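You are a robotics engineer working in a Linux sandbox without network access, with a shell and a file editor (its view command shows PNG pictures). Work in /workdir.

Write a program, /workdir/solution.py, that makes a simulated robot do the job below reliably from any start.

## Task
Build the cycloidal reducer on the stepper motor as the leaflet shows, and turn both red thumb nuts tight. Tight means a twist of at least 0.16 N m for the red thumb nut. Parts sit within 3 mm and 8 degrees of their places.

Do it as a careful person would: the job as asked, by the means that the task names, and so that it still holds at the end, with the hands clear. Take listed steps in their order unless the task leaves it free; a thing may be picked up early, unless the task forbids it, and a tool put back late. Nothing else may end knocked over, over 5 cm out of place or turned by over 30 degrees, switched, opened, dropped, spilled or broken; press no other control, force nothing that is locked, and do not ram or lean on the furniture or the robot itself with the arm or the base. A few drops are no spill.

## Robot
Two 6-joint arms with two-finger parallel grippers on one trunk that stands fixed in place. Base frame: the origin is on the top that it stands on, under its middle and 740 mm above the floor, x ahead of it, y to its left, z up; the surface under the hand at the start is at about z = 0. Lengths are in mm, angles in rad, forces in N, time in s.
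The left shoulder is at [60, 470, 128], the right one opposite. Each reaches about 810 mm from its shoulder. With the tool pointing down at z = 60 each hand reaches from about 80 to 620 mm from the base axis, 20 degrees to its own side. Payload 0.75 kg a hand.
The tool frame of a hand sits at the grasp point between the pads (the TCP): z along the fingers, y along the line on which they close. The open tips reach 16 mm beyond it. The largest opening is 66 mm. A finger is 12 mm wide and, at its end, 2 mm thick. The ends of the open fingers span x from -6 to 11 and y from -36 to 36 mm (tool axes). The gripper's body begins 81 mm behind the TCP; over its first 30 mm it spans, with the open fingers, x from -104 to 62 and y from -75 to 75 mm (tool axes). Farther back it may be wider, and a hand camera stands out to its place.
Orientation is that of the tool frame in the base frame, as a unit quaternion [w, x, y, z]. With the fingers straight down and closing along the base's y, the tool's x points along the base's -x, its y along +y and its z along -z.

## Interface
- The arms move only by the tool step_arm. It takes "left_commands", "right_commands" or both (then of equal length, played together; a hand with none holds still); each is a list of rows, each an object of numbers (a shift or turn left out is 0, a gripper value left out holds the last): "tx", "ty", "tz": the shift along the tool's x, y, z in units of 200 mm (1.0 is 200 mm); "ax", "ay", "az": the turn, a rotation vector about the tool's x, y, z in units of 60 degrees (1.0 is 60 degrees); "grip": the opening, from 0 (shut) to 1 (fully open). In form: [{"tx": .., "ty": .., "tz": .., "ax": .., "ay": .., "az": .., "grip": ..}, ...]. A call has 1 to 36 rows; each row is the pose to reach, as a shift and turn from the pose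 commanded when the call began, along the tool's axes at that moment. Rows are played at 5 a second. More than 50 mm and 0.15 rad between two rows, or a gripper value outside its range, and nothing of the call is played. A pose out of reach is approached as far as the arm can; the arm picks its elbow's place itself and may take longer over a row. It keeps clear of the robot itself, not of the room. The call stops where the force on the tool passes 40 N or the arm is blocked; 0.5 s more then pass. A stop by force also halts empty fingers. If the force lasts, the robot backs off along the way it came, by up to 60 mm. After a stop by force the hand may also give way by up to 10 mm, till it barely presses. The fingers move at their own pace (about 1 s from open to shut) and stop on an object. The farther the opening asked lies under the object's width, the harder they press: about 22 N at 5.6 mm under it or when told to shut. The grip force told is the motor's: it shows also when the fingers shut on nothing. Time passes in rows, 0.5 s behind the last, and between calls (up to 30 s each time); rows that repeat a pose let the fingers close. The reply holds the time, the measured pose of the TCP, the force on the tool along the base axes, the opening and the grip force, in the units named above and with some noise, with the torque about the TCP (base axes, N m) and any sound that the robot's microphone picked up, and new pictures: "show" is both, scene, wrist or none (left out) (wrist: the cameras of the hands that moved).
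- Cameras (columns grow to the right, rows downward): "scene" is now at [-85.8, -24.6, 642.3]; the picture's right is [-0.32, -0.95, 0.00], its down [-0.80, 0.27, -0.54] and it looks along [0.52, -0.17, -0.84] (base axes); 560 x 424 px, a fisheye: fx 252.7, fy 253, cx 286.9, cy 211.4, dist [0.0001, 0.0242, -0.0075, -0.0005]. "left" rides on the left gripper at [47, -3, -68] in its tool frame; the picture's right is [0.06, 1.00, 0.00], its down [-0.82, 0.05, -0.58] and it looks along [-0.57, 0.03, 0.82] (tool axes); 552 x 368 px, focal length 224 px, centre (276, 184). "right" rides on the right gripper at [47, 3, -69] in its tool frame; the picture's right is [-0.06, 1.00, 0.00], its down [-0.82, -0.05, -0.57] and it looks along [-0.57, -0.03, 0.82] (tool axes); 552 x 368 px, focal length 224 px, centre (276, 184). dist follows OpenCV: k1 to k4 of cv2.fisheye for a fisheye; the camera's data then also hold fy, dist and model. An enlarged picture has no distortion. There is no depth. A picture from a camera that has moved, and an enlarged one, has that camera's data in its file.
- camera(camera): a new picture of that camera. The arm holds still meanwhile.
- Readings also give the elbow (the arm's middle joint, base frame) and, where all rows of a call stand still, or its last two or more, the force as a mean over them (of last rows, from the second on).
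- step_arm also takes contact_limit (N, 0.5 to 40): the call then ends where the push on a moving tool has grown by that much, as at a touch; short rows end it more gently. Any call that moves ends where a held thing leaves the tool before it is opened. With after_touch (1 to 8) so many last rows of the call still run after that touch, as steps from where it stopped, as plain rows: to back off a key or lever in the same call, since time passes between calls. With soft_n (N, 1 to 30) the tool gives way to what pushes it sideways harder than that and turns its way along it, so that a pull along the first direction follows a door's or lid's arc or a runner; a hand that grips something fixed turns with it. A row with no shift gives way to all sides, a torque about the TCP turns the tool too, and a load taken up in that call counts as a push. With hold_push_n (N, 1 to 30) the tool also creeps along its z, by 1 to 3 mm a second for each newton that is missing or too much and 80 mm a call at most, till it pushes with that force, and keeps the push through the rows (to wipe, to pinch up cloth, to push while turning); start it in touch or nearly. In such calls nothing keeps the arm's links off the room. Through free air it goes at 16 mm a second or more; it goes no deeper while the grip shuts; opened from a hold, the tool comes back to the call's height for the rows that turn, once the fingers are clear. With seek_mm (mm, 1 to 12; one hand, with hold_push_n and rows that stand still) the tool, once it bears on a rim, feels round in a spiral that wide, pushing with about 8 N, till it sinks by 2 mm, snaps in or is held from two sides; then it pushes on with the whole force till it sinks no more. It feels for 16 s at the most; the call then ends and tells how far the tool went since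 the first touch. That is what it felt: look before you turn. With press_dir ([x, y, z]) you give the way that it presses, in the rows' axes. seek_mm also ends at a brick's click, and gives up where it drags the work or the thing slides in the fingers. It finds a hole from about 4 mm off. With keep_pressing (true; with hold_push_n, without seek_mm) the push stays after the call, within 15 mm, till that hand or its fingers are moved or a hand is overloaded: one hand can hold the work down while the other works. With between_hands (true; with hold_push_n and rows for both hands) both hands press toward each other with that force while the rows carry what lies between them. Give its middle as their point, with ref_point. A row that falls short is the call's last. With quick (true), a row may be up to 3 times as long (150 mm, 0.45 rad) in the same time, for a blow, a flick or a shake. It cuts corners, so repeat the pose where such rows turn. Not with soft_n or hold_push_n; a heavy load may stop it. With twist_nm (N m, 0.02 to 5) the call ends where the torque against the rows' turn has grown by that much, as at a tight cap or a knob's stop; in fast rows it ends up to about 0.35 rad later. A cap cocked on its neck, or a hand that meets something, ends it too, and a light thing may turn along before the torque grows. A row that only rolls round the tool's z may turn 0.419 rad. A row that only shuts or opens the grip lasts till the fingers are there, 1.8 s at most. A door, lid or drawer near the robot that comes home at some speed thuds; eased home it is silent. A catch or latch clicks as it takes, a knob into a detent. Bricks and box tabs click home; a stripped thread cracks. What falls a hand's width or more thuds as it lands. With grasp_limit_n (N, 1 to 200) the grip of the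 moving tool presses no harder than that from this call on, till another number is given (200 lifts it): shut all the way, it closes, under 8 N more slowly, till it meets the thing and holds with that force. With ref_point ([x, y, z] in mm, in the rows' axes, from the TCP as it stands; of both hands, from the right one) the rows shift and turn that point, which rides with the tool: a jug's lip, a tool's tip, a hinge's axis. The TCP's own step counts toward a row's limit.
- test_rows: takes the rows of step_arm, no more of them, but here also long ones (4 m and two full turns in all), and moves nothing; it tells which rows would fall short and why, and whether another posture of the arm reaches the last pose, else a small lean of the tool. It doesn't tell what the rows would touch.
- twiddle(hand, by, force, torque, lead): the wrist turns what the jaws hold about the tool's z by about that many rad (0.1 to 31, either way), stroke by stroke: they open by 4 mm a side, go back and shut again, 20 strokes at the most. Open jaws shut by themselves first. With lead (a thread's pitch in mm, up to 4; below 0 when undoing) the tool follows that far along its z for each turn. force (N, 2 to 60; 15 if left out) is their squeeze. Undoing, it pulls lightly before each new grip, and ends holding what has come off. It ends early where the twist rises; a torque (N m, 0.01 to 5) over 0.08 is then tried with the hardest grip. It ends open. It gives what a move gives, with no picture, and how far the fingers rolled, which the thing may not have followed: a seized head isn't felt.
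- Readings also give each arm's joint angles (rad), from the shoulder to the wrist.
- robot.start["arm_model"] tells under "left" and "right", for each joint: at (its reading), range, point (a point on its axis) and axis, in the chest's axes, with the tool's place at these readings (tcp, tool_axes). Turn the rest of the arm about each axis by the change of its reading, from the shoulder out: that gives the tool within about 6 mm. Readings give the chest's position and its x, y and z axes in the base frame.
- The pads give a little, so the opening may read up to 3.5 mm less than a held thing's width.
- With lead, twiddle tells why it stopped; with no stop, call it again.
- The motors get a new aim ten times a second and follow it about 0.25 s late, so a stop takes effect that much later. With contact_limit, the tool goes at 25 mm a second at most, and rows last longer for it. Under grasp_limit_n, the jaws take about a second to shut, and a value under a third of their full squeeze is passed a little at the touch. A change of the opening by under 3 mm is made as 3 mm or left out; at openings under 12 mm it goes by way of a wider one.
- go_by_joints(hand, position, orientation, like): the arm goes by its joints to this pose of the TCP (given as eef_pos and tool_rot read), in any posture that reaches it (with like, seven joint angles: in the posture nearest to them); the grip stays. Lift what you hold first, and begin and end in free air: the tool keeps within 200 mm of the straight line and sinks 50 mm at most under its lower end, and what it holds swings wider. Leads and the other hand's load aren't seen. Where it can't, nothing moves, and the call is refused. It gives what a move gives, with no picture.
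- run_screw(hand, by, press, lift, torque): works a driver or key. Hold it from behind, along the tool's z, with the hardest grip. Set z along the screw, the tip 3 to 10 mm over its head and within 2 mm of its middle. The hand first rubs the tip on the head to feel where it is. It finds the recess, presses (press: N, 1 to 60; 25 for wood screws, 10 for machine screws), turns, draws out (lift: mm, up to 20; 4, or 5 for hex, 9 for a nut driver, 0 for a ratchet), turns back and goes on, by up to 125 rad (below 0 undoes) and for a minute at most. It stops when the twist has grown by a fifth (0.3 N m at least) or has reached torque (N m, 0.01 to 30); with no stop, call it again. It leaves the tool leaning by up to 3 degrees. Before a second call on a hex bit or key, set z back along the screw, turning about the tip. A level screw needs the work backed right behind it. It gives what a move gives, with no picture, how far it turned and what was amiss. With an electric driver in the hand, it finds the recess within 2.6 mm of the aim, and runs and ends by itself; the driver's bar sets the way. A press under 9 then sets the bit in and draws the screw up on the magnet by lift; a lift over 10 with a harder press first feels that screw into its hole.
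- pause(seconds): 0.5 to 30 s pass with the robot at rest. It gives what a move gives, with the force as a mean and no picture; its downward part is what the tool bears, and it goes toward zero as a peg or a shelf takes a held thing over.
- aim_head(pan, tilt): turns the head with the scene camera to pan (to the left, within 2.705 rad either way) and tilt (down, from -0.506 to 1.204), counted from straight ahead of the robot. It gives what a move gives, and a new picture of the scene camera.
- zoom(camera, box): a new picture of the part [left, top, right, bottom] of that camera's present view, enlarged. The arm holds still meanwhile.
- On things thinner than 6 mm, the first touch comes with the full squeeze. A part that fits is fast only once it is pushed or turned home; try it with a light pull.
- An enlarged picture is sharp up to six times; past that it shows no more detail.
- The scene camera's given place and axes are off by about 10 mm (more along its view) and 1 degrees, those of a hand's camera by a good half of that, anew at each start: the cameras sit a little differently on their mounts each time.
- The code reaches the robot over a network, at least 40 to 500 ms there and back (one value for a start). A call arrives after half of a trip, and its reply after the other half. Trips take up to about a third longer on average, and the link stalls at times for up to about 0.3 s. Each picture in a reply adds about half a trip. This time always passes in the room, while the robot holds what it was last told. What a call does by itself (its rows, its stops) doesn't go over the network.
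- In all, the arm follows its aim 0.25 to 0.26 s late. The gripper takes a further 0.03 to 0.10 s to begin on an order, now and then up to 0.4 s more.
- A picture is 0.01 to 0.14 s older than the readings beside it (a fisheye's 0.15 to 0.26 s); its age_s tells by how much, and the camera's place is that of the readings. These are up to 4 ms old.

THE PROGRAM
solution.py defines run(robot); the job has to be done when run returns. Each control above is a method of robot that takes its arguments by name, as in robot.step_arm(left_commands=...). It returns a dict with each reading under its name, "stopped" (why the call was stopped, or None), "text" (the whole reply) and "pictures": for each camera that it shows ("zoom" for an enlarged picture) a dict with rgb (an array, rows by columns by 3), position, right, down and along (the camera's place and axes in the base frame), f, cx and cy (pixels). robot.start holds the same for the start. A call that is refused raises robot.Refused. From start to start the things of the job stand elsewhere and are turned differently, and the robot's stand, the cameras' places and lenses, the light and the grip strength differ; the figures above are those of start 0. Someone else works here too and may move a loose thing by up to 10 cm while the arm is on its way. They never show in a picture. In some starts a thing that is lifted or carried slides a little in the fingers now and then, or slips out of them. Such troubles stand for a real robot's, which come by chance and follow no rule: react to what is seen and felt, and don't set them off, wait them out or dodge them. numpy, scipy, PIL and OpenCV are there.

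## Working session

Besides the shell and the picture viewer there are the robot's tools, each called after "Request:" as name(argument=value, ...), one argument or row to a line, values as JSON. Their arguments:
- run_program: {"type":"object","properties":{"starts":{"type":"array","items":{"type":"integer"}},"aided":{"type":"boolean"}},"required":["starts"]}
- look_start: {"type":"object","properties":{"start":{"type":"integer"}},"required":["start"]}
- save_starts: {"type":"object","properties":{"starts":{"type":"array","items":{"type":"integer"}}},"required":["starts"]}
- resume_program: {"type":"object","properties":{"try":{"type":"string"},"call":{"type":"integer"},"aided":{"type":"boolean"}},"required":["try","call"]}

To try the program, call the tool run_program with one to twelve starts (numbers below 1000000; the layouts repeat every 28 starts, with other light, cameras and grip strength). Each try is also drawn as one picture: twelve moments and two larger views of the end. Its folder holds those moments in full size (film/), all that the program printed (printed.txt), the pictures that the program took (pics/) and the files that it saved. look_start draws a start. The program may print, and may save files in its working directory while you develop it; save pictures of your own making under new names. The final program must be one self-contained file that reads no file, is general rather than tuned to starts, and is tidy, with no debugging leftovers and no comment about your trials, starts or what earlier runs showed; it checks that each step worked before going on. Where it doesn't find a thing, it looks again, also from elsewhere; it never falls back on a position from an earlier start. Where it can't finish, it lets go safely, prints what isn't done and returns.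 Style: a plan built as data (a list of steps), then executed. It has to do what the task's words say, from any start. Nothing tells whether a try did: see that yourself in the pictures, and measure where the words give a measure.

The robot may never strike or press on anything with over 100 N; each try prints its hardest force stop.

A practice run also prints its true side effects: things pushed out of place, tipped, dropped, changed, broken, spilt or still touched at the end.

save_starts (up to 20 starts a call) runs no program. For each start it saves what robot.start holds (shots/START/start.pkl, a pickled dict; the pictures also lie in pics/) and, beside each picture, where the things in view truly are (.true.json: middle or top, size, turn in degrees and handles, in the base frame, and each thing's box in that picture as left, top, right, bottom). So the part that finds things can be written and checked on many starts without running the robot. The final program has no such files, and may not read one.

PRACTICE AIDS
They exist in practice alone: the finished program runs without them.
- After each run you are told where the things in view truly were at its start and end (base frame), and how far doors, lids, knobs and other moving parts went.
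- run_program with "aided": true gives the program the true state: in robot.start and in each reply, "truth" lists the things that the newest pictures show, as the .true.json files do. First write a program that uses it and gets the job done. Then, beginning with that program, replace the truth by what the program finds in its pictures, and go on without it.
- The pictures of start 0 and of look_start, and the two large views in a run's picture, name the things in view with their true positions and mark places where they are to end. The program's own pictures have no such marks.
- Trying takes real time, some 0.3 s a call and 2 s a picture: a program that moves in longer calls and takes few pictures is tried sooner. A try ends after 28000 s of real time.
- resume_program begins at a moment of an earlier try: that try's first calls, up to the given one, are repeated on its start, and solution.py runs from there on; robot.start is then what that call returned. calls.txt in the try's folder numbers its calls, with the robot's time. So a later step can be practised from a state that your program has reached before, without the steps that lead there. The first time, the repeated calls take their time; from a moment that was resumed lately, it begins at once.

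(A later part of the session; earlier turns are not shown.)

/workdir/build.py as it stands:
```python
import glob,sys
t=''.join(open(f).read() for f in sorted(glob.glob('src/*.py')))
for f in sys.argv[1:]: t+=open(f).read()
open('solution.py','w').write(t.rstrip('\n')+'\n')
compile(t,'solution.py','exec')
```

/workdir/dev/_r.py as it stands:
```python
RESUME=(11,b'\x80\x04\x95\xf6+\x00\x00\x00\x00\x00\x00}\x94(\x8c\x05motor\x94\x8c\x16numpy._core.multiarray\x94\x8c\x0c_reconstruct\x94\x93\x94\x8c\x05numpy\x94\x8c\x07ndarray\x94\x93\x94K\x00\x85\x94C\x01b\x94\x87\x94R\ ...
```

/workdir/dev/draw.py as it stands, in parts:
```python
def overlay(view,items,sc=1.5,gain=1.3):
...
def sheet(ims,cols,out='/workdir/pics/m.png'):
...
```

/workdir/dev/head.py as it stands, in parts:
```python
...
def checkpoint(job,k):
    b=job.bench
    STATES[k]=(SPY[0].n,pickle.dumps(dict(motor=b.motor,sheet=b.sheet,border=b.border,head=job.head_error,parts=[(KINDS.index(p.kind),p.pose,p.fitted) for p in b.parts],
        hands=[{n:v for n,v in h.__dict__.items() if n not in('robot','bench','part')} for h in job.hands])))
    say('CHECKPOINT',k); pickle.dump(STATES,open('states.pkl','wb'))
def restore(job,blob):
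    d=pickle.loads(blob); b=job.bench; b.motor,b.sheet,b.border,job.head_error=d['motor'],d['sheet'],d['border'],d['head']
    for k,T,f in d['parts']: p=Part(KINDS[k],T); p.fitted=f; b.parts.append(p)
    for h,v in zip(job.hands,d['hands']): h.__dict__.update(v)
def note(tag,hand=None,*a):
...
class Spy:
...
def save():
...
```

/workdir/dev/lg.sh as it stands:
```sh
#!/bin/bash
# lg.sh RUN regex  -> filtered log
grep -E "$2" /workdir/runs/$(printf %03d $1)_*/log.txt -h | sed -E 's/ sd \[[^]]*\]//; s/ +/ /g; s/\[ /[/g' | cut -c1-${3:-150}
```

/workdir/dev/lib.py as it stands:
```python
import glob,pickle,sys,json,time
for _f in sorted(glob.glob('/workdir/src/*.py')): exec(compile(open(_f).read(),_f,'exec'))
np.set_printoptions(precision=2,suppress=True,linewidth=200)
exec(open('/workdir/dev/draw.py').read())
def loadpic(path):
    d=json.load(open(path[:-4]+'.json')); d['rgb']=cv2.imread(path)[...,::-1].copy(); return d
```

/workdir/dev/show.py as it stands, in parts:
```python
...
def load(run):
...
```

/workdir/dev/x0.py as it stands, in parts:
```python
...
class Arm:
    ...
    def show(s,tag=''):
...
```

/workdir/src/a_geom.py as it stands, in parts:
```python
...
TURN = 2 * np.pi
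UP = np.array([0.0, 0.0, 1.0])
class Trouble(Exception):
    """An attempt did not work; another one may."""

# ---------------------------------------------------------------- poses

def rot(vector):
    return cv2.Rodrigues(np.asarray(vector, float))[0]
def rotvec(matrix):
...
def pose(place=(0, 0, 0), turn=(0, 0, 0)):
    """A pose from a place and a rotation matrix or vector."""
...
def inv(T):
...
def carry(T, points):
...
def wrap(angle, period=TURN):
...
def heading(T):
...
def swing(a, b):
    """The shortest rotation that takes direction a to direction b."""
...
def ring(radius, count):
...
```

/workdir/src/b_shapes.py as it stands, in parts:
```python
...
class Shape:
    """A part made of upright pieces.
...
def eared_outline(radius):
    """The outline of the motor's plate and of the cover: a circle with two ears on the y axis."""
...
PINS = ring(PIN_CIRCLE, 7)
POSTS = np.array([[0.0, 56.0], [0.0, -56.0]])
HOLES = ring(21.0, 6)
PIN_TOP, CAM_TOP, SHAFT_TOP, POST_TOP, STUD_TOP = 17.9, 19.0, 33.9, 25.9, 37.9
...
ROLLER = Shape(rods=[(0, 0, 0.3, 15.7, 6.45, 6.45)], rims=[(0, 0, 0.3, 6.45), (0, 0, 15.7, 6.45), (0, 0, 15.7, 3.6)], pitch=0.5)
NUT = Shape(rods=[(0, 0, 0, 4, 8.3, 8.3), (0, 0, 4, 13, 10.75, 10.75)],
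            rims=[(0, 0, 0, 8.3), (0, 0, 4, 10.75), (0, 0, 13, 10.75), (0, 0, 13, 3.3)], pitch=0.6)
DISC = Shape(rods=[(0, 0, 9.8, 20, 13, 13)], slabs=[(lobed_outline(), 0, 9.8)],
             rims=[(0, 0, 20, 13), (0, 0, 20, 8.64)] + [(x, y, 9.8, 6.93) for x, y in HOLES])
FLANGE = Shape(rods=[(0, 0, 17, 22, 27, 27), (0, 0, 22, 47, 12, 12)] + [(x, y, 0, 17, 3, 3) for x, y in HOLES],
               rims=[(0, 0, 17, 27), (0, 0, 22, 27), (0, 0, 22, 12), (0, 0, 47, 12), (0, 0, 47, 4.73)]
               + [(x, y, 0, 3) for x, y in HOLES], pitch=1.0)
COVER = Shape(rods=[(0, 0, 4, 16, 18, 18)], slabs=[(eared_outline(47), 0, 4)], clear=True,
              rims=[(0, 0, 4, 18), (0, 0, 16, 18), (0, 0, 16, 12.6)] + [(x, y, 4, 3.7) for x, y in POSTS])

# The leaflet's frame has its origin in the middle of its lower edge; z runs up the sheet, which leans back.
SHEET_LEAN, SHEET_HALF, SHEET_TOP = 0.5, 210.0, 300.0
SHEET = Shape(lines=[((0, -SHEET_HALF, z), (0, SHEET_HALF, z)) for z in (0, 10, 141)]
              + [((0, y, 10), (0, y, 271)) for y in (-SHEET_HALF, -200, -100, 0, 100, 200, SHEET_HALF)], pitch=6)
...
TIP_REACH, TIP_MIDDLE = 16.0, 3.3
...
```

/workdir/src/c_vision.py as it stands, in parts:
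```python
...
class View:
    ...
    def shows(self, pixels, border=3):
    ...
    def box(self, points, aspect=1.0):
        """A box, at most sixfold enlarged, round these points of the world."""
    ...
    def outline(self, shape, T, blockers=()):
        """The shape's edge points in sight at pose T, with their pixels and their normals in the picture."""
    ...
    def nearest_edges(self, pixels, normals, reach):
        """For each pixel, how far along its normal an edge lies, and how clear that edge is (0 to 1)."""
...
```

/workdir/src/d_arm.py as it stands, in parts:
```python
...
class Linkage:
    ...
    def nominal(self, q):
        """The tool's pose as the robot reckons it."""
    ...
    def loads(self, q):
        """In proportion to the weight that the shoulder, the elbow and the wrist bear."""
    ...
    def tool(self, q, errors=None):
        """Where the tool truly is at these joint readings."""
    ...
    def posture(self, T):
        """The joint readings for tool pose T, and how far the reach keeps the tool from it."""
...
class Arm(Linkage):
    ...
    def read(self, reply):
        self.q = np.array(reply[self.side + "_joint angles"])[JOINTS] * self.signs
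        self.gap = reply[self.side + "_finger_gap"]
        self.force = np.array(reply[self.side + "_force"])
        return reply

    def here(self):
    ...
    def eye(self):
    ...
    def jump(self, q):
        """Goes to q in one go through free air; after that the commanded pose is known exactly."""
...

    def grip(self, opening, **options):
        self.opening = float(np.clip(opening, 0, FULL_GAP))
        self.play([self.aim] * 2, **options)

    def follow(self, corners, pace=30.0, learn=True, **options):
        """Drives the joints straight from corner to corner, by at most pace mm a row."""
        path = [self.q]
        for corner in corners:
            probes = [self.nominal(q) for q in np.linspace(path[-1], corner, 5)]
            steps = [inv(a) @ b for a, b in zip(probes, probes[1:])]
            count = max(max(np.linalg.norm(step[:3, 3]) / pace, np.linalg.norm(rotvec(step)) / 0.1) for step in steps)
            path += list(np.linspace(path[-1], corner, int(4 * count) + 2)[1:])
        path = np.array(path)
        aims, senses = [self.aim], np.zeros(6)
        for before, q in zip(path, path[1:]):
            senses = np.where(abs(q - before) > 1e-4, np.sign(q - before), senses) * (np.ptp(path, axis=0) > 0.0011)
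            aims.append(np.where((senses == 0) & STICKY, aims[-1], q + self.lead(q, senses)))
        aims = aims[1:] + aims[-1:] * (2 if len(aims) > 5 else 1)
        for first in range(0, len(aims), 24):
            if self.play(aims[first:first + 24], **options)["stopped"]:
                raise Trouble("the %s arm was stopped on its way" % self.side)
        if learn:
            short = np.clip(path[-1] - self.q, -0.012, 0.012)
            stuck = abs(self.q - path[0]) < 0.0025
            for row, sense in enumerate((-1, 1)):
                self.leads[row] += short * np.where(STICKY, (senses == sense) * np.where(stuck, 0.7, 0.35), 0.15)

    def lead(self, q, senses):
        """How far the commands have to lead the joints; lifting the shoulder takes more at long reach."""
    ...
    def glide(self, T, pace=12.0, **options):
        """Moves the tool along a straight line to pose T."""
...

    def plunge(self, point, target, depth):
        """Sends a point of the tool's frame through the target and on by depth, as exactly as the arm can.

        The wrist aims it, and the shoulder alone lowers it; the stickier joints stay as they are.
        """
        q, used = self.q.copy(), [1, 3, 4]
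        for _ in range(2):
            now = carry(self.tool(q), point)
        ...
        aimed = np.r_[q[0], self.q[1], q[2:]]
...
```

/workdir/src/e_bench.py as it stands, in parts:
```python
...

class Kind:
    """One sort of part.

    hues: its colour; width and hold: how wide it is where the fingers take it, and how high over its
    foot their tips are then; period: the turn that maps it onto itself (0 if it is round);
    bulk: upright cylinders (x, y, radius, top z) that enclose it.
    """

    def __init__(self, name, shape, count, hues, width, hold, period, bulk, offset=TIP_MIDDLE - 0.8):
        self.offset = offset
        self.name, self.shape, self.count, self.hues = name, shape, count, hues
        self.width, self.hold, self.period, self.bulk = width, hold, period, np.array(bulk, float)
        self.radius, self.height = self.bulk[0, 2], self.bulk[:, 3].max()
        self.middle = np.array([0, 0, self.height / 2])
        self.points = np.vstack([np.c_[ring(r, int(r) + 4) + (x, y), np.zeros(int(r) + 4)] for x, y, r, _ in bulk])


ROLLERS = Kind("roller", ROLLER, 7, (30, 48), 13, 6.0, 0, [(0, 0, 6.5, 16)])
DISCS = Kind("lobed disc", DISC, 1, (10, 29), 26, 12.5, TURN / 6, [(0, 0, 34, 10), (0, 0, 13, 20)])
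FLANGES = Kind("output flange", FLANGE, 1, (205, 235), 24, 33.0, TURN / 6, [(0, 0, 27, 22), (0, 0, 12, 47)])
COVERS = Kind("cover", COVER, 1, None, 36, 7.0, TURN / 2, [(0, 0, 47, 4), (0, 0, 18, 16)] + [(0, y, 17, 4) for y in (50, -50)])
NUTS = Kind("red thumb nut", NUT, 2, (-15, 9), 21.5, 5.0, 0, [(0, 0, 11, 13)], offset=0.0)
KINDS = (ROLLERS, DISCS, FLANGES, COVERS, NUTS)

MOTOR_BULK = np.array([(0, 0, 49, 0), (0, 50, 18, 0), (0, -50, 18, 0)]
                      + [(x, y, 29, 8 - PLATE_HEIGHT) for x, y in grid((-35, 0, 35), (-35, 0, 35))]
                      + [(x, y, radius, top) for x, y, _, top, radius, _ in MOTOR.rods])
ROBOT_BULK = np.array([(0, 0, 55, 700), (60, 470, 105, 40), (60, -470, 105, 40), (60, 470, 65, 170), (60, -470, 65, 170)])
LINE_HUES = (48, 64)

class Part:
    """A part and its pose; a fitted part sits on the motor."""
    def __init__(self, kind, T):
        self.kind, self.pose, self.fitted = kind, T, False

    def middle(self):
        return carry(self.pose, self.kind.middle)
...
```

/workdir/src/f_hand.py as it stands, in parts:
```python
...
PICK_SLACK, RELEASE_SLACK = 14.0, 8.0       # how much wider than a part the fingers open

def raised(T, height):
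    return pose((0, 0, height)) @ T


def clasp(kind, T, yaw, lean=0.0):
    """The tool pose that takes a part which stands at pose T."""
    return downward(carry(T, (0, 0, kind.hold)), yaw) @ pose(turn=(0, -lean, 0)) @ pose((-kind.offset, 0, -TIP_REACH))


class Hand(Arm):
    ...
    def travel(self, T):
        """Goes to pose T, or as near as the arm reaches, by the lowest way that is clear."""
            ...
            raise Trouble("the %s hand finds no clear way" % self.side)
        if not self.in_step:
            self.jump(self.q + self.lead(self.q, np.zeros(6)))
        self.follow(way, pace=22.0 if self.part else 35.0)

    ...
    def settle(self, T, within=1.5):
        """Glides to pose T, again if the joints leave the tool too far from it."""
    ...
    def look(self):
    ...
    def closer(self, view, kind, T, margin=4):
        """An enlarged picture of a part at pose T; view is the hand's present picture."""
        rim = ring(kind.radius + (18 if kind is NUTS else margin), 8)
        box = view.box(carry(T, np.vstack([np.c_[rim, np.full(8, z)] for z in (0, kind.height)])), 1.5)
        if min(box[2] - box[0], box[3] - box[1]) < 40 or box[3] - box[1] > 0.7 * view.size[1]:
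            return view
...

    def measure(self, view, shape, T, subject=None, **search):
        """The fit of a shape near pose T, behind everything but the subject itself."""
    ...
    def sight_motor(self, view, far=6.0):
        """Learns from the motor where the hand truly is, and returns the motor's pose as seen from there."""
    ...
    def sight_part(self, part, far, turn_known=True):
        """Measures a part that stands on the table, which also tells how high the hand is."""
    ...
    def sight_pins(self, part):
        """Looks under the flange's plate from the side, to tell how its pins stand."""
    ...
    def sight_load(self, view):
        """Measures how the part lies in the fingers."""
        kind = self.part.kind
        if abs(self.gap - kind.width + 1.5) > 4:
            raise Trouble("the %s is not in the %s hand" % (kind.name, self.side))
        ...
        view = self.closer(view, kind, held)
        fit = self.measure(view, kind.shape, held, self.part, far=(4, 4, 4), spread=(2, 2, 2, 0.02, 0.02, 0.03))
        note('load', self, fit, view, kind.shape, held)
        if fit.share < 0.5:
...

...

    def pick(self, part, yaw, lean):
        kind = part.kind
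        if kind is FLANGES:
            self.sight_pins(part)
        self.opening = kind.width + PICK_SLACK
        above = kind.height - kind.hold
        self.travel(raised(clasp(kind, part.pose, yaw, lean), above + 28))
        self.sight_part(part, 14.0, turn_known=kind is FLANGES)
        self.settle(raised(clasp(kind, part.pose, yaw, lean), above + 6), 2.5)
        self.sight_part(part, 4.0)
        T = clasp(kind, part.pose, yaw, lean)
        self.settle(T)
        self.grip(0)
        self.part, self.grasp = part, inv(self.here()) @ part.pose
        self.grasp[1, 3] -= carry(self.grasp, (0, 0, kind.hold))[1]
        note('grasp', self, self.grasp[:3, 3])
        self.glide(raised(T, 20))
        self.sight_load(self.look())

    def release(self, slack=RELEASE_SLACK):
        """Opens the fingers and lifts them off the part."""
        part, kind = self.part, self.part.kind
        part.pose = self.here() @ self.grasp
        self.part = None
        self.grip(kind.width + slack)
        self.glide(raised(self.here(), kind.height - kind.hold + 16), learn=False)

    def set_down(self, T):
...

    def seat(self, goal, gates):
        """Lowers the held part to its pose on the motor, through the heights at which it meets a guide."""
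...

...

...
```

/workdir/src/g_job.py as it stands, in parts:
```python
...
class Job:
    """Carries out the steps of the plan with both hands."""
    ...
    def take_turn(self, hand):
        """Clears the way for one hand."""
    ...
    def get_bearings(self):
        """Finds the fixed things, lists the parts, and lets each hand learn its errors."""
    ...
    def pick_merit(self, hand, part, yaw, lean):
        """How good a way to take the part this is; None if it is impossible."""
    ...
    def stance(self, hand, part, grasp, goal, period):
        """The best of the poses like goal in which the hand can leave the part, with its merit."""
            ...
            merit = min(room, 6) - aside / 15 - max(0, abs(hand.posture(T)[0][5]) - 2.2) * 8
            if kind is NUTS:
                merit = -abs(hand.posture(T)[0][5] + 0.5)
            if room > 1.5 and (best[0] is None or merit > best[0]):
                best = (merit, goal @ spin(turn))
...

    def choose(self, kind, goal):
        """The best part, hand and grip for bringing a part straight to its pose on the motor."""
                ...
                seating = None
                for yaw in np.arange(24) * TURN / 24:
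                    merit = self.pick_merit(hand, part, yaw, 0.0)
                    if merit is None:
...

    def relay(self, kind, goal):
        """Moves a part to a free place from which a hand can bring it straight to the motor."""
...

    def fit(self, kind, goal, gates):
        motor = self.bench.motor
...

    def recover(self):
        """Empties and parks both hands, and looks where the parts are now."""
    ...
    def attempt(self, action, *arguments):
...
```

```bash
cd /workdir && dev/lg.sh 21 'truth|gap|STOP|TEXT' 220 | head -70; cat runs/021_start9/printed.txt; python3 - <<'E'
import pickle
F,L=pickle.load(open('/workdir/runs/021_start9/log.pkl','rb'))
print(L[20][2]['text'])
E
```

```text
[3] truth [([280.0, -36.0, 97.0], 7.0, 0)] in tool [-3.01 -0.61 18.19]
[7] q6 -0.974 lead 0.006 tq 0.070 q45 -0.024 1.415 gap 32.2 0.1
[8] q6 -0.953 lead 0.005 tq 0.079 q45 -0.023 1.421 gap 32.2 0.0
[9] q6 -0.935 lead 0.007 tq 0.104 q45 -0.023 1.417 gap 32.2 0.1
[10] q6 -0.915 lead 0.007 tq 0.030 q45 -0.019 1.419 gap 32.2 0.1
[12] truth [([280.0, -36.0, 97.0], 7.0, 0)] in tool [2.03 -1.11 19.12]
[14] q6 -0.901 lead 0.008 tq 0.266 q45 -0.021 1.412 gap 20.3 22.3
[15] q6 -0.890 lead 0.012 tq 0.309 q45 -0.021 1.412 gap 20.3 22.4
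[16] q6 -0.876 lead 0.013 tq 0.266 q45 -0.023 1.412 gap 20.3 22.0
[17] q6 -0.866 lead 0.018 tq 0.326 q45 -0.023 1.412 gap 20.3 22.0
[18] q6 -0.848 lead 0.015 tq 0.276 q45 -0.023 1.412 gap 20.3 21.9
[19] q6 -0.834 lead 0.016 tq 0.304 q45 -0.023 1.414 gap 20.3 22.1
[20] q6 -0.817 lead 0.014 tq 0.326 q45 -0.021 1.414 gap 20.6 22.1
[21] q6 -0.801 lead 0.013 tq 0.286 q45 -0.023 1.414 gap 20.6 22.0
[22] q6 -0.791 lead 0.018 tq 0.286 q45 -0.023 1.414 gap 20.6 21.3
[23] q6 -0.773 lead 0.015 tq 0.304 q45 -0.023 1.414 gap 20.6 21.7
[24] q6 -0.763 lead 0.020 tq 0.326 q45 -0.021 1.414 gap 20.6 21.9
[25] q6 -0.738 lead 0.010 tq 0.243 q45 -0.023 1.414 gap 20.9 21.5
[26] q6 -0.726 lead 0.013 tq 0.315 q45 -0.023 1.415 gap 20.9 22.5
[27] q6 -0.716 lead 0.018 tq 0.294 q45 -0.023 1.415 gap 20.9 22.1
[28] q6 -0.695 lead 0.012 tq 0.274 q45 -0.023 1.417 gap 20.9 22.1
[29] q6 -0.682 lead 0.014 tq 0.264 q45 -0.023 1.417 gap 20.9 22.1
[31] truth [([280.0, -36.0, 97.0], 1.0, 0)] in tool [0.41 0.11 20.65]
[32] q6 -0.649 lead 0.011 tq 0.221 q45 -0.024 1.419 gap 21.2 21.9
[33] q6 -0.621 lead 0.013 tq 0.245 q45 -0.023 1.417 gap 21.2 22.2
[34] q6 -0.585 lead 0.007 tq 0.241 q45 -0.024 1.419 gap 21.2 21.8
[35] q6 -0.565 lead 0.017 tq 0.249 q45 -0.021 1.417 gap 21.2 21.3
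[36] q6 -0.532 lead 0.014 tq 0.246 q45 -0.023 1.419 gap 21.5 22.2
[37] q6 -0.492 lead 0.004 tq 0.174 q45 -0.023 1.415 gap 21.5 21.8
[38] q6 -0.469 lead 0.011 tq 0.185 q45 -0.023 1.417 gap 21.5 21.8
[39] q6 -0.435 lead 0.007 tq 0.180 q45 -0.024 1.419 gap 21.5 22.1
[41] truth [([280.0, -36.0, 97.0], 0.0, 0)] in tool [0.31 0.18 20.2 ]
[44] truth [([280.0, -36.0, 97.0], 0.0, 0)] in tool [0.74 -0.87 19.92]
t: 756.1
left_eef_pos: [289.4, 405.6, 269.3]
left_tool_rot: [-0.005, 0.01, 1.0, 0.013]
left_force: [0.7, -1.0, -0.1]
left_mean force: [0.2, 0.22, 0.16]
left_wrist_torque: [0.01, -0.03, 0.01]
left_finger_gap: 35.7
left_grasp_force: 0.0
left_joint angles: [0.293, -0.379, 0.0, 1.815, -0.023, 1.723, 0.269]
left_elbow: [7.0, 486.0, 429.0]
right_eef_pos: [282.8, -38.3, 110.7]
right_tool_rot: [0.009, 0.819, -0.573, 0.012]
right_force: [1.0, 2.1, -0.5]
right_mean force: [0.97, 1.25, 0.12]
right_wrist_torque: [0.01, -0.12, 0.33]
right_finger_gap: 20.6
right_grasp_force: 22.1
right_joint angles: [1.103, 0.494, 0.0, 1.255, -0.021, 1.414, -0.817]
right_elbow: [147.9, -296.1, 363.9]
right joints allow a turn about the tool's z of: [3.84, -2.269]
chest position: [0.1, -0.1, 127.8]
chest axes: [[1.0, 0.0, 0.0], [0.0, 1.0, 0.0], [0.0, 0.0, 1.0]]
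head pan, tilt: [0.002, 1.051]
```

```bash
cd /workdir
python3 dev/show.py 15 305r 305 308r 308 313r 313; cat dev/t18.py dev/draw.py
```

```text
exec(open('/workdir/dev/show.py').read())
name=sys.argv[1]; G={}
for run in sys.argv[2:]:
    F,_=load(run)
    for f in F:
        if f['shape']!=name or f['view'].f<400: continue
        v=f['view']; S=f['S']; T=f['T']; P=inv(v.pose)@f['prior']
        T=pose(T[:3,3],swing(T[:3,2],P[:3,2])@T[:3,:3]) if f['tag']!='load' else T
        ft=v.fit(S,T,f['bl'],spread=(3,3,3,.001,.001,.05)); T=ft.T
        pts,px,nr=v.outline(S,T,f['bl']); off,cl=v.nearest_edges(px,nr,4)
        eye=inv(T)[:3,3]; rad=np.hypot(*pts[:,:2].T); out=np.sign(((v.project(carry(T,pts*(1.01,1.01,1)))-px)*nr).sum(1))
        near=(unit(pts[:,:2])@unit(eye[:2])); mm=off*out*carry(T,pts)[:,2]/v.f
        for p,r,n,m,c in zip(pts,rad,near,mm,cl):
            if c>.3: G.setdefault((round(p[2],1) if (abs(pts[:,2]-p[2])<1e-6).sum()>6 else -1,round(r,1) if (abs(rad-r)<1e-6).sum()>6 else -1,'near' if n>.6 else 'far' if n<-.6 else 'side'),[]).append(m)
        print(f['tag'][0],'%.2f'%(v.pose@T)[2,3] if f['tag']=='part' else '%.2f'%(inv(P)@T)[2,3],end='; ')
print()
for k in sorted(G):
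    if len(G[k])>15: print(k,len(G[k]),np.percentile(G[k],[20,50,80]))
def overlay(view,items,sc=1.5,gain=1.3):
    im=cv2.resize(np.clip(view.rgb.astype(float)*gain,0,255).astype(np.uint8),None,fx=sc,fy=sc,interpolation=cv2.INTER_CUBIC)
    for k,(shape,T,bl) in enumerate(items):
        for p in view.outline(shape,T,bl)[1]:
            if abs(p).max()<5000: cv2.circle(im,tuple(np.round((p+.5)*sc*16-8).astype(int).tolist()),11,[(0,255,0),(255,0,255),(0,255,255),(255,255,0)][k%4],-1,cv2.LINE_AA,4)
    return im
def sheet(ims,cols,out='/workdir/pics/m.png'):
    H=max(i.shape[0] for i in ims);W=max(i.shape[1] for i in ims); o=np.zeros((H*((len(ims)+cols-1)//cols),W*cols,3),np.uint8)
    for k,i in enumerate(ims): o[k//cols*H:k//cols*H+i.shape[0],k%cols*W:k%cols*W+i.shape[1]]=i
    cv2.imwrite(out,o[...,::-1])
```

View /workdir/pics/m.png

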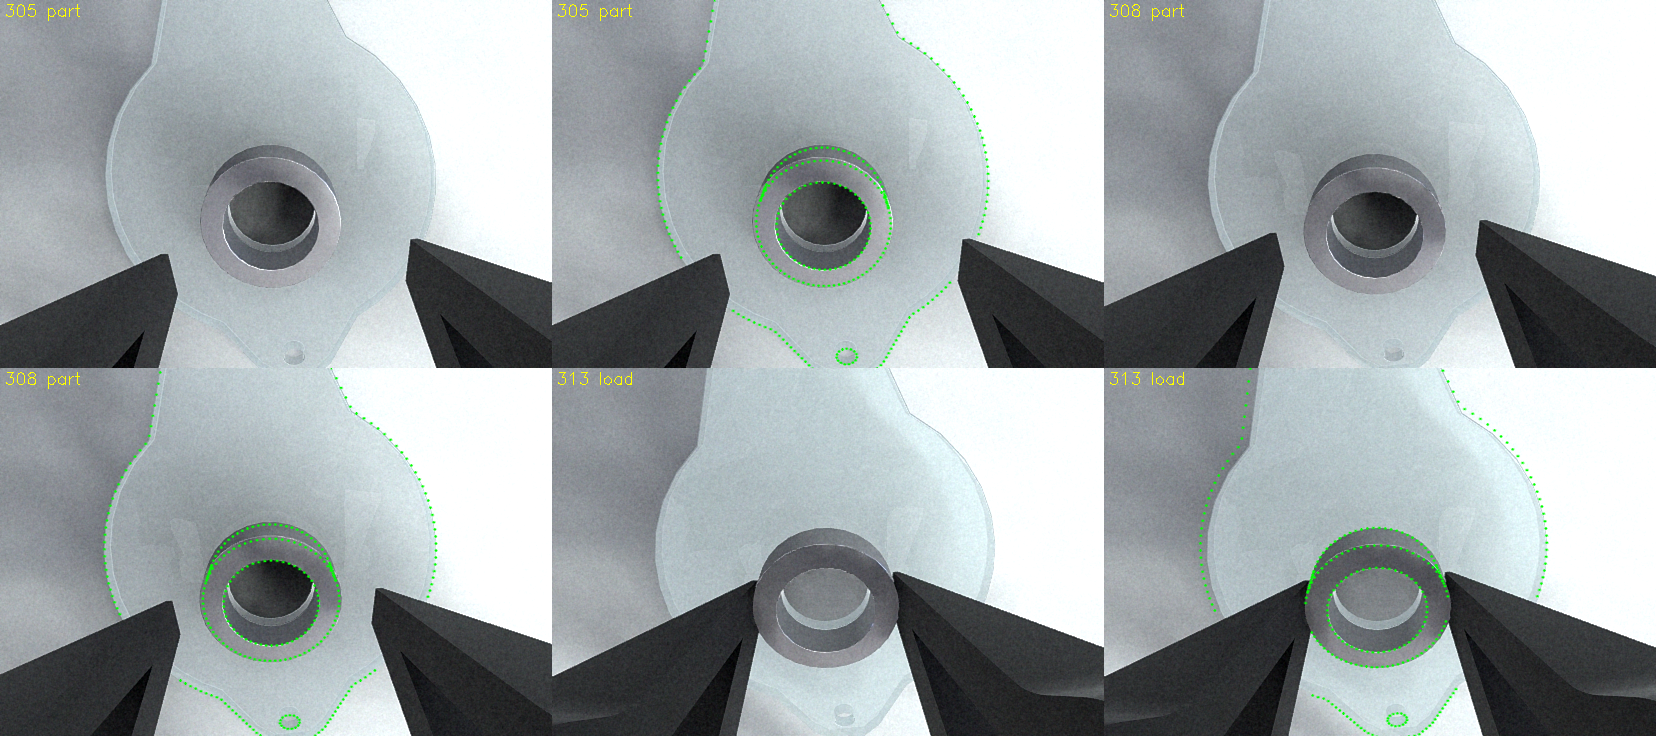

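```bash
cd /workdir && cat > dev/t21.py <<'E'
exec(open('/workdir/dev/show.py').read())
V=[]
for run in (15,16):
    F,_=load(run); V+=[f for f in F if f['shape']=='COVER' and f['view'].f>300 and f['tag']!='check'][:4]
def mk(p):
    ro,ri,zt,zb,R,e1,e2,e3,hole,a=p
    angles=np.linspace(0,a,25); quarter=[R*np.c_[np.cos(angles),np.sin(angles)]]
    for corner,count in (((12.77+e1,61.04+e2),11),((6.9,66.81+e3),4),((0,66.81+e3),3)): quarter.append(np.linspace(quarter[-1][-1],corner,count+1)[1:])
    quarter=np.vstack(quarter); half=np.vstack([quarter[:-1],quarter[:0:-1]*(-1,1)])
    return Shape(rods=[(0,0,zb,zt,ro,ro)],slabs=[(np.vstack([half,-half]),0,4)],clear=True,rims=[(0,0,zb,ro),(0,0,zt,ro),(0,0,zt,ri)]+[(x,y,4,hole) for x,y in POSTS],pitch=1.0)
def score(p,show=False):
    S=mk(p); tot=0
    for f in V:
        v=f['view']; T=f['T']
        if f['tag']=='part': T=pose(T[:3,3],swing(T[:3,2],inv(v.pose)[:3,2])@T[:3,:3])
        ft=v.fit(S,T,f['bl'],spread=(3,3,3,.002,.002,.05) if f['tag']=='part' else (3,3,3,.01,.01,.05),reaches=(5,3,2,2))
        pts,px,nr=v.outline(S,ft.T,f['bl']); ok=v.shows(px); off,cl=v.nearest_edges(px[ok],nr[ok],2)
        tot+=(np.minimum(cl*3,1)*np.exp(-(off/.7)**2)).mean()
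        if show: print(f['tag'],'%.2f'%ft.share,(v.pose@ft.T)[2,3].round(2) if f['tag']=='part' else (inv(f['tool'])@v.pose@ft.T)[:3,3]); f['T']=ft.T
    return tot/len(V)
p=np.array([18.5,12.5,16,4,47,0,0,0,3.7,1.04]); best=score(p); print(best)
for it in range(3):
    for k in range(len(p)):
        for d in np.array([-.6,-.3,.3,.6])/(1+it)*(.05 if k==9 else 1):
            q=p.copy(); q[k]+=d; s=score(q)
            if s>best: best,p=s,q
    print(p,best)
score(p,True); S=mk(p)
sheet([overlay(f['view'],[(S,f['T'],f['bl'])],1,1.5) for f in V[:6]],3)
E
time python3 dev/t21.py
```

```text
0.5528674325401479
[18.5  12.8  15.7   3.1  46.7   0.   -0.3   0.3   3.7   1.04] 0.5998250380054473
[18.5  12.65 15.85  3.55 46.7   0.   -0.15  0.15  3.85  1.04] 0.6353431348450027
[18.6  12.65 15.65  3.85 46.7   0.   -0.25 -0.05  3.85  1.04] 0.6588437624078765
part 0.84 1.91
part 0.82 1.32
load 0.83 [ 2.92  0.   21.18]
load 0.87 [ 2.8   0.01 21.21]
part 0.87 0.5
part 0.80 0.8
load 0.56 [ 2.39  0.02 26.38]
load 0.87 [ 3.18  0.03 22.16]
real	0m24.464s
user	0m23.580s
sys	0m0.786s
```

View /workdir/pics/m.png

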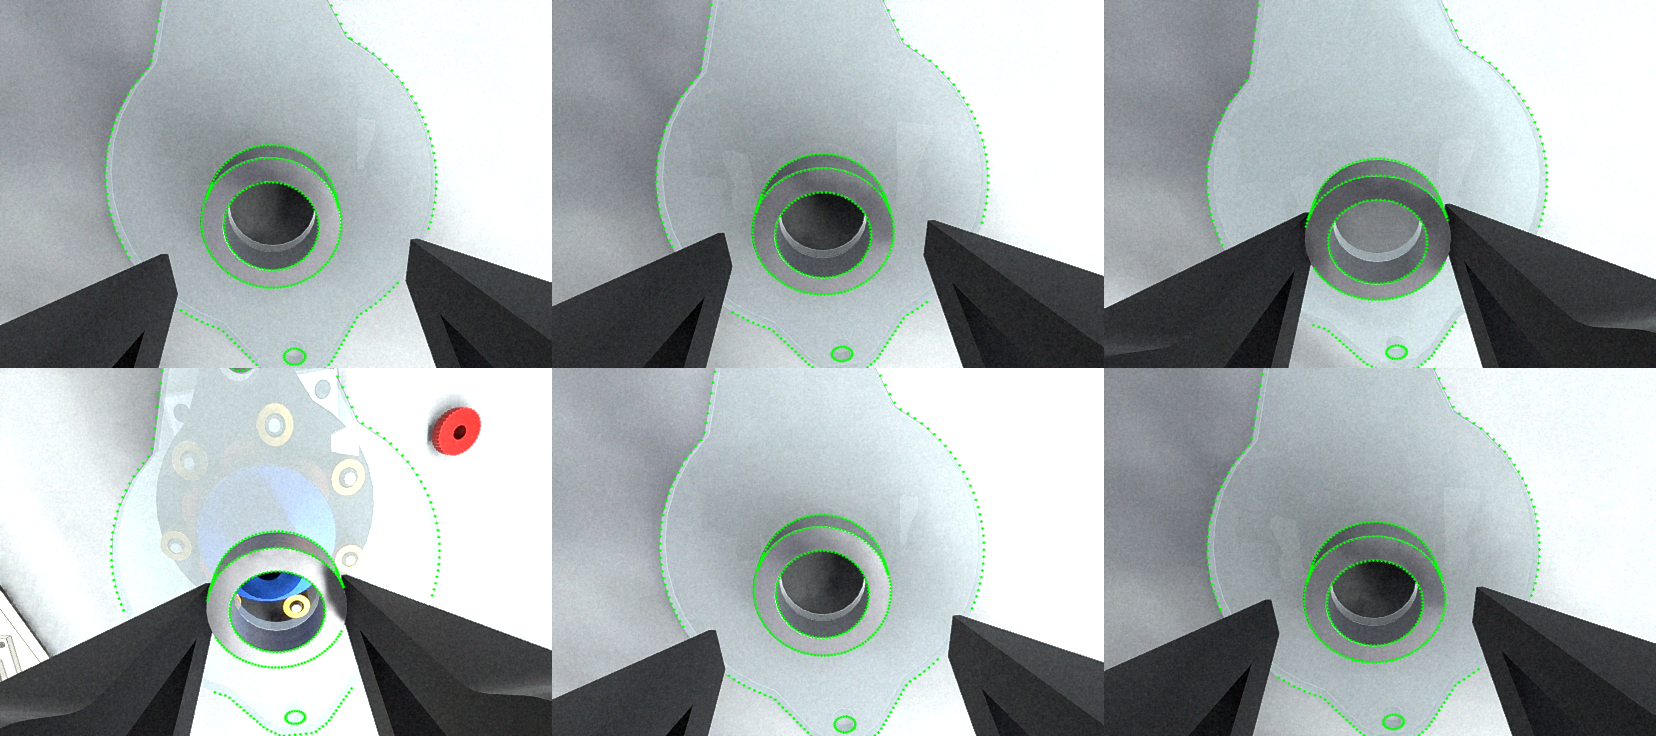

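```bash
cd /workdir && python3 - <<'E'
def sub(p,a,b,n=1):
    s=open(p).read(); assert s.count(a)>=1,(p,a); open(p,'w').write(s.replace(a,b) if n==0 else s.replace(a,b,n))
def cut(p,a,b,new):
    s=open(p).read(); i=s.index(a); j=s.index(b,i) if b else len(s); open(p,'w').write(s[:i]+new+s[j:])
B='src/b_shapes.py'; D='src/d_arm.py'; E='src/e_bench.py'; F='src/f_hand.py'; G='src/g_job.py'
cut(B,'COVER = Shape','\n\n# The leaflet','''COVER = Shape(rods=[(0, 0, 4, 15.75, 18.7, 18.7)], slabs=[(eared_outline(47), 0, 4)], clear=True, pitch=1.0,
              rims=[(0, 0, 4, 18.7), (0, 0, 15.75, 18.7), (0, 0, 15.75, 12.7)] + [(x, y, 4, 3.8) for x, y in POSTS])''')
sub(B,'[(x, y, 0, 17, 3, 3) for x, y in HOLES]','[(x, y, 0, 17, 3.2, 3.2) for x, y in HOLES]')
sub(B,'[(x, y, 0, 3) for x, y in HOLES]','[(x, y, 0, 3.2) for x, y in HOLES]')
sub(D,'''        self.force = np.array(reply[self.side + "_force"])
''','''        self.force = np.array(reply[self.side + "_force"])
        self.twist = -np.dot(reply[self.side + "_wrist_torque"], self.nominal(self.q)[:3, 2])
''')
sub(D,'/ 0.1) for step in steps','/ 0.125) for step in steps')
sub(D,'''                raise Trouble("the %s arm was stopped on its way" % self.side)''','''                raise Stopped("the %s arm was stopped on its way" % self.side)''')
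sub('src/a_geom.py','''

# ---------------------------------------------------------------- poses''','''

class Stopped(Trouble):
    """The robot ended a move early."""


# ---------------------------------------------------------------- poses''')
sub(D,'''    def grip(self''','''    def regain_step(self):
        if not self.in_step:
            self.jump(self.q + self.lead(self.q, np.zeros(6)))

    def grip(self''')
cut(D,'    def plunge(',None,'''    def steer(self, point, targets, rolls, depth=0.0, **options):
        """Leads a point of the tool's frame through the targets, as exactly as the arm can.

        The wrist aims it and takes these rolls, and the shoulder alone lowers it; the stickier joints stay
        as they are.  The shoulder goes on by depth, so that the point sinks in or else presses lightly.
        """
        q, used, corners = self.q.copy(), [1, 3, 4], []
        for target, q[5] in zip(targets, rolls):
            for _ in range(2):
                now = carry(self.tool(q), point)
                jacobian = np.array([carry(self.tool(q + 1e-4 * np.eye(6)[joint]), point) - now for joint in used]).T / 1e-4
                q[used] += np.linalg.solve(jacobian, target - now)
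            corners.append(q - depth / jacobian[2, 0] * np.eye(6)[1])
        aimed = np.r_[q[0], self.q[1], corners[0][2:]]
        self.follow([aimed] + corners, pace=6.0, learn=False, **options)
''')
cut(E,'class Kind:','KINDS =','''class Kind:
    """One sort of part.

    hues: its colour; width and hold: how wide it is where the fingers take it, and how high over its
    foot their tips are then; period: the turn that maps it onto itself (0 if it is round);
    bulk: upright cylinders (x, y, radius, top z) that enclose it.
    """

    def __init__(self, name, shape, count, hues, width, hold, period, bulk):
        self.name, self.shape, self.count, self.hues = name, shape, count, hues
        self.width, self.hold, self.period, self.bulk = width, hold, period, np.array(bulk, float)
        self.radius, self.height = self.bulk[0, 2], self.bulk[:, 3].max()
        self.middle = np.array([0, 0, self.height / 2])
        self.points = np.vstack([np.c_[ring(r, int(r) + 4) + (x, y), np.zeros(int(r) + 4)] for x, y, r, _ in bulk])

    def square(self, T, yaw):
        """The yaw nearest to this one at which the fingers may meet two of the hub's eight flats."""
        if not self.period:
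            return yaw
        step = TURN / np.lcm(8, round(TURN / self.period))
        return yaw + wrap(heading(T) + step / 2 - yaw, step)


ROLLERS = Kind("roller", ROLLER, 7, (30, 48), 13, 6.0, 0, [(0, 0, 6.5, 16)])
DISCS = Kind("lobed disc", DISC, 1, (10, 29), 26, 12.5, TURN / 6, [(0, 0, 34, 10), (0, 0, 13, 20)])
FLANGES = Kind("output flange", FLANGE, 1, (205, 235), 24, 33.0, TURN / 6, [(0, 0, 27, 22), (0, 0, 12, 47)])
COVERS = Kind("cover", COVER, 1, None, 38, 7.0, TURN / 2, [(0, 0, 47, 4), (0, 0, 19, 16)] + [(0, y, 17, 4) for y in (50, -50)])
NUTS = Kind("red thumb nut", NUT, 2, (-15, 9), 22, 4.5, 0, [(0, 0, 11, 13)])
''')
sub(E,'''        self.kind, self.pose, self.fitted = kind, T, False
''','''        self.kind, self.pose, self.fitted = kind, T, False
        self.off = np.eye(4)        # how a fitted part lies off its place, in the motor's frame
''')
sub(F,'pose((-kind.offset, 0, -TIP_REACH))','pose((-PAD_MIDDLE, 0, -TIP_REACH))')
sub(F,'''

def raised(''','''PAD_MIDDLE = 2.5
PITCH, FULL_ROLL, TIGHT = 1.0, 2.75, 0.16   # of the studs; of a stroke, to either side; N m
FEELERS = ((0, 0), (1.4, 0), (2.0, 0.02), (2.0, -0.02), (2.6, 0.04), (2.6, -0.04), (3.2, 0.065), (3.2, -0.065))


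def raised(''')
sub(F,'''        if not self.in_step:
            self.jump(self.q + self.lead(self.q, np.zeros(6)))
''','''        self.regain_step()
''')
sub(F,'''        rim = ring(kind.radius + (18 if kind is NUTS else margin), 8)
''','''        rim = ring(kind.radius + margin, 8)
''')
sub(F,'''        if min(box[2] - box[0], box[3] - box[1]) < 40 or''','''        if kind is NUTS or min(box[2] - box[0], box[3] - box[1]) < 40 or''')
sub(F,'''spread=(2, 2, 2, 0.02, 0.02, 0.03))
        note('load\'''','''spread=(2, 2, 2, 0.03, 0.03, 1e-4 if kind is FLANGES else 0.03))
        note('load\'''')
sub(F,"abs(self.gap - kind.width + 1.5) > 4","abs(self.gap - 0.93 * kind.width) > 3.5")
cut(F,'    def pick(','    def release(','''    def pick(self, part, yaw, lean):
        kind = part.kind
        if kind is FLANGES:
            self.sight_pins(part)
        self.opening = kind.width + PICK_SLACK
        above = kind.height - kind.hold
        self.travel(raised(clasp(kind, part.pose, yaw, lean), above + 28))
        self.sight_part(part, 14.0, turn_known=kind is FLANGES)
        self.settle(raised(clasp(kind, part.pose, kind.square(part.pose, yaw), lean), above + 6), 2.5)
        self.sight_part(part, 4.0)
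        yaw = kind.square(part.pose, yaw)
        for turn in (0, TURN / 24, -TURN / 24) if kind in (DISCS, FLANGES) and not lean else (0,):
            T = clasp(kind, part.pose, yaw + turn, lean)
            if turn:
                if self.gap < 0.935 * kind.width:
                    break
                self.grip(kind.width + RELEASE_SLACK)
            self.settle(T)
            self.grip(0)
            grasp = inv(self.here()) @ part.pose
            grasp[1, 3] -= carry(grasp, (0, 0, kind.hold))[1]
            note('grasp', self, grasp[:3, 3])
        self.part, self.grasp = part, grasp
        self.glide(raised(self.here(), 20))
        self.sight_load(self.look())

''')
cut(F,'    def seat(',None,'''    def sight_both(self, far=3.0):
        """Measures the held part and the motor in one picture; returns the motor's pose."""
        view = self.look()
        motor = self.sight_motor(view, far)
        self.sight_load(view)
        return motor

    def feel(self, place, sink):
        """Sets the held part's foot lightly on this place and feels round until it sinks in."""
        roll = self.q[5]
        for index, (radius, turn) in enumerate(FEELERS):
            circle = place + np.c_[ring(radius, 9), np.zeros(9)]
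            targets = [*circle, circle[0], place] if radius else [place]
            self.steer(self.grasp[:3, 3], targets, [roll + turn] * len(targets), 3.5 + 0.4 * index)
            note('feel', self, index, self.foot(pose(place)))
            if self.foot(pose(place))[2] < -sink:
                return True
        return False

    def seat(self, goal, gates):
        """Lowers the held part to its pose on the motor; gates are the poses in which it meets a guide."""
        def hover(T, height):
            return motor @ raised(T, height) @ inv(self.grasp)

        motor, kind = self.bench.motor, self.part.kind
        self.travel(hover(gates[0], 14))
        motor = self.sight_both(6.0)
        for _ in range(3):
            self.settle(hover(gates[0], 4), 2.0)
            motor = self.sight_both()
            for gate in gates:
                if gate is not gates[0] and self.foot(motor @ gate)[2] > 5:
                    self.glide(hover(gate, 3), learn=False)
                note('gate', self, self.foot(motor @ gate), np.degrees(rotvec(inv(motor @ gate) @ self.here() @ self.grasp)))
                if not self.feel((motor @ gate)[:3, 3], min(2.2, gate[2, 3] - goal[2, 3] - 0.6)):
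                    break
            else:
                if self.foot(motor @ goal)[2] > 1:
                    self.glide(pose(motor[:3, :3] @ -self.foot(motor @ raised(goal, -1))) @ self.here(), learn=False)
            motor = self.sight_both()
            foot = self.foot(motor @ goal)
            note('seat', self, foot)
            if np.hypot(*foot[:2]) < 1.3 and foot[2] < 2.5:
                return motor
            self.glide(raised(self.here(), 6 - self.foot(motor @ gates[0])[2]), learn=False)
            motor = self.sight_both()
        raise Trouble("the %s does not go on" % kind.name)

    def run_down(self, top, bottom):
        """Turns the held nut from place top down its stud, stroke by stroke, until it is tight at place bottom."""
        def regrip(roll, place):
            self.grip(NUTS.width + RELEASE_SLACK)
            self.regain_step()
            rolls = np.linspace(self.q[5], roll, int(abs(roll - self.q[5]) / 0.36) + 2)
            self.steer(foot, [place] * len(rolls), rolls)
            self.steer(foot, [place], [roll])

        def twist(place, count):
            readings = []
            for _ in range(count):
                self.steer(foot, [place], [self.q[5] + 0.045])
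                readings.append(self.twist)
            note('twist', self, np.array(readings), self.q[5])
            return np.mean(readings)

        foot, place = self.grasp[:3, 3], top
        for _ in range(14):
            start = self.q[5]
            rolls = np.linspace(start, FULL_ROLL, int((FULL_ROLL - start) / 0.36) + 2)
            try:
                self.steer(foot, place - np.outer(rolls - start, UP) * PITCH / TURN, rolls, 1.0, twist_nm=0.1)
                stopped = False
            except Stopped:
                stopped = True
            place = np.maximum(place - (self.q[5] - start) * PITCH / TURN * UP, bottom)
            note('stroke', self, stopped, self.twist, self.q[5], place[2] - bottom[2], carry(self.here(), foot) - place)
            foot = np.array([PAD_MIDDLE, 0, TIP_REACH + NUTS.hold])
            if stopped or place[2] <= bottom[2]:
                regrip(-1.0, place)
                friction, twists = twist(place, 6), []
                for roll in -0.7 + np.arange(3) * TURN / 24:
                    regrip(roll, place)
                    self.grip(0)
                    twists.append(twist(place, 5) - friction)
                if max(twists) > TIGHT + 0.01:
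                    return max(twists)
            regrip(-FULL_ROLL, place)
            self.grip(0)
        raise Trouble("the nut does not get tight")
''')
sub(G,'''            if kind is NUTS:
                merit = -abs(hand.posture(T)[0][5] + 0.5)
''','''            if kind is NUTS and hand.posture(T)[0][5] > 0.5:
                continue
''')
sub(G,'''                for yaw in np.arange(24) * TURN / 24:
                    merit = self.pick_merit(hand, part, yaw, 0.0)''','''                for yaw in kind.square(part.pose, np.arange(24) * TURN / 24):
                    merit = self.pick_merit(hand, part, yaw, 0.0)''')
cut(G,'    def fit(self','    def recover(','''    def fit(self, kind, place, gates):
        motor = self.bench.motor
        choice = self.choose(kind, motor @ place)
        if choice is None:
            self.relay(kind, motor @ place)
            choice = self.choose(kind, motor @ place)
        if choice is None:
            raise Trouble("no way")
        _, hand, part, yaw = choice
        note('choice', hand, kind.name, part.pose[:2, 3], yaw)
        self.take_turn(hand)
        hand.pick(part, yaw, 0.0)
        goal = inv(motor) @ self.stance(hand, part, hand.grasp, motor @ place, kind.period)[1]
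        offs = {other.kind: other.off for other in self.bench.parts if other.fitted}
        gates = [offs.get(guide, np.eye(4)) @ raised(goal, height - goal[2, 3]) for height, guide in gates]
        if kind is NUTS:
            rest = raised(gates[0], -1.4)
            seen = hand.seat(rest, gates)
            note('tight', hand, hand.run_down((seen @ rest)[:3, 3], (seen @ goal)[:3, 3]))
        else:
            hand.seat(goal, gates)
        hand.release()
        part.pose, part.fitted = motor @ goal, True
        view = hand.look()
        seen = hand.sight_motor(view)
        view = hand.closer(view, kind, seen @ goal)
        fit = hand.measure(view, kind.shape, seen @ goal, part, far=(3, 3, 5),
                           spread=(2, 2, 3, 0.02, 0.02, 1e-4 if kind is FLANGES else 0.05))
        note('check', hand, fit, view, kind.shape, seen @ goal)
        lies = inv(seen) @ view.pose @ fit.T
        part.off = pose((*carry(lies, (0, 0, kind.height))[:2], goal[2, 3]), (0, 0, heading(lies))) @ inv(goal)

''')
open('dev/x5.py','w').write(open('dev/x5.py').read().replace(open('dev/x5.py').read().split('\n')[0],
"STEPS=[(ROLLERS,pose((*pin,0)),[(PIN_TOP,None)]) for pin in PINS]+[(DISCS,pose((3,0,0),(0,0,TURN/12)),[(SHAFT_TOP,None),(CAM_TOP,None),(16,None)]),(FLANGES,pose((0,0,3),(0,0,TURN/12)),[(17,None),(9.8,DISCS)]),(COVERS,pose((0,0,26)),[(46,FLANGES),(STUD_TOP,None)])]+[(NUTS,pose((*p,30)),[(STUD_TOP,None)]) for p in POSTS]"))
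sub('dev/head.py',"p.pose,p.fitted) for p","p.pose,p.fitted,p.off) for p")
sub('dev/head.py',"for k,T,f in d['parts']: p=Part(KINDS[k],T); p.fitted=f;","for k,T,f,*o in d['parts']: p=Part(KINDS[k],T); p.fitted=f; p.off=o[0] if o else np.eye(4);")
E
python3 dev/resume.py 16 7 && python3 build.py dev/head.py dev/_r.py dev/x5.py
```

```text
/workdir/runs/016_start9 call 204
```

Request:
resume_program(
  try="016_start9",
  call=204,
  aided=true,
)

```text
start 9: the program crashed; ended at 276 s after 0 calls; force stops 0; side effects: none; picture: runs/022_start9/film.png
truly, at the start (base frame, mm): roller middle [315.0, 164.0, 8.0], turned 89.0 degrees; roller middle [392.0, 150.0, 8.0], turned 25.0 degrees; roller middle [323.0, 280.0, 8.0], turned -32.0 degrees; roller middle [398.0, -7.0, 8.0], turned -94.0 degrees; lobed disc middle [181.0, -66.0, 10.0], turned 9.0 degrees; output flange middle [80.0, -216.0, 24.0], turned 2.0 degrees; cover middle [369.0, -215.0, 8.0], turned 49.0 degrees; red thumb nut middle [297.0, -326.0, 7.0], turned -19.0 degrees; red thumb nut middle [173.0, 2.0, 7.0], turned 78.0 degrees; leaflet middle [566.0, 53.0, 133.0], turned -89.0 degrees; brass thumb nut middle [265.0, 375.0, 7.0], turned 90.0 degrees; brass thumb nut middle [205.0, 375.0, 7.0], turned 90.0 degrees; toothed rack middle [270.0, 476.0, 16.0], turned 86.0 degrees; cover plate middle [355.0, 475.0, 9.0], turned -2.0 degrees; toothed rack middle [194.0, 475.0, 16.0], turned -87.0 degrees
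truly, at the end (base frame, mm): roller middle [272.0, -16.0, 68.0], turned 162.0 degrees; roller middle [246.0, 4.0, 68.0], turned -64.0 degrees; roller middle [303.0, 50.0, 68.0], turned -165.0 degrees; roller middle [271.0, 57.0, 68.0], turned 129.0 degrees; roller middle [318.0, 20.0, 68.0], turned -18.0 degrees; roller middle [304.0, -10.0, 68.0], turned 158.0 degrees; lobed disc middle [181.0, -66.0, 10.0], turned 9.0 degrees; output flange middle [80.0, -216.0, 24.0], turned 2.0 degrees; cover middle [369.0, -215.0, 8.0], turned 49.0 degrees; red thumb nut middle [297.0, -326.0, 7.0], turned -19.0 degrees; red thumb nut middle [173.0, 2.0, 7.0], turned 78.0 degrees; leaflet middle [566.0, 53.0, 133.0], turned -89.0 degrees; brass thumb nut middle [265.0, 375.0, 7.0], turned 90.0 degrees; toothed rack middle [270.0, 476.0, 16.0], turned 86.0 degrees; brass thumb nut middle [205.0, 375.0, 7.0], turned 90.0 degrees; cover plate middle [355.0, 475.0, 9.0], turned -2.0 degrees
Traceback (most recent call last):
KeyError: 'run'
```

```bash
cd /workdir; dev/lg.sh 22 'choice|relay|grasp|gate|feel|seat|check|stroke|twist|tight|TROUB|STOP' 150 | sed -E 's/ F \[[^]]*\]//' | head -100; cat runs/022_start9/printed.txt
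```

```text
Traceback (most recent call last):
KeyError: 'run'
```

```bash
cd /workdir && cat > dev/x5.py <<'E'
STEPS=[(ROLLERS,pose((*pin,0)),[(PIN_TOP,None)]) for pin in PINS]+[(DISCS,pose((3,0,0),(0,0,TURN/12)),[(SHAFT_TOP,None),(CAM_TOP,None),(16,None)]),(FLANGES,pose((0,0,3),(0,0,TURN/12)),[(17,None),(9.8,DISCS)]),(COVERS,pose((0,0,26)),[(46,FLANGES),(STUD_TOP,None)])]+[(NUTS,pose((*p,30)),[(STUD_TOP,None)]) for p in POSTS]
def run(robot):
    robot=Spy(robot); first=0
    try:
        if 'RESUME' in globals():
            robot.start=pickle.loads(RESUME[2]); job=Job(robot); restore(job,RESUME[1]); first=RESUME[0]
        else:
            job=Job(robot); job.get_bearings()
        for k in range(first,len(STEPS)):
            checkpoint(job,k); job.attempt(job.fit,*STEPS[k])
        job.take_turn(None)
    except Exception:
        import traceback; print(traceback.format_exc()[-500:])
    save()
E
python3 build.py dev/head.py dev/_r.py dev/x5.py
```

```text
(no output)
```

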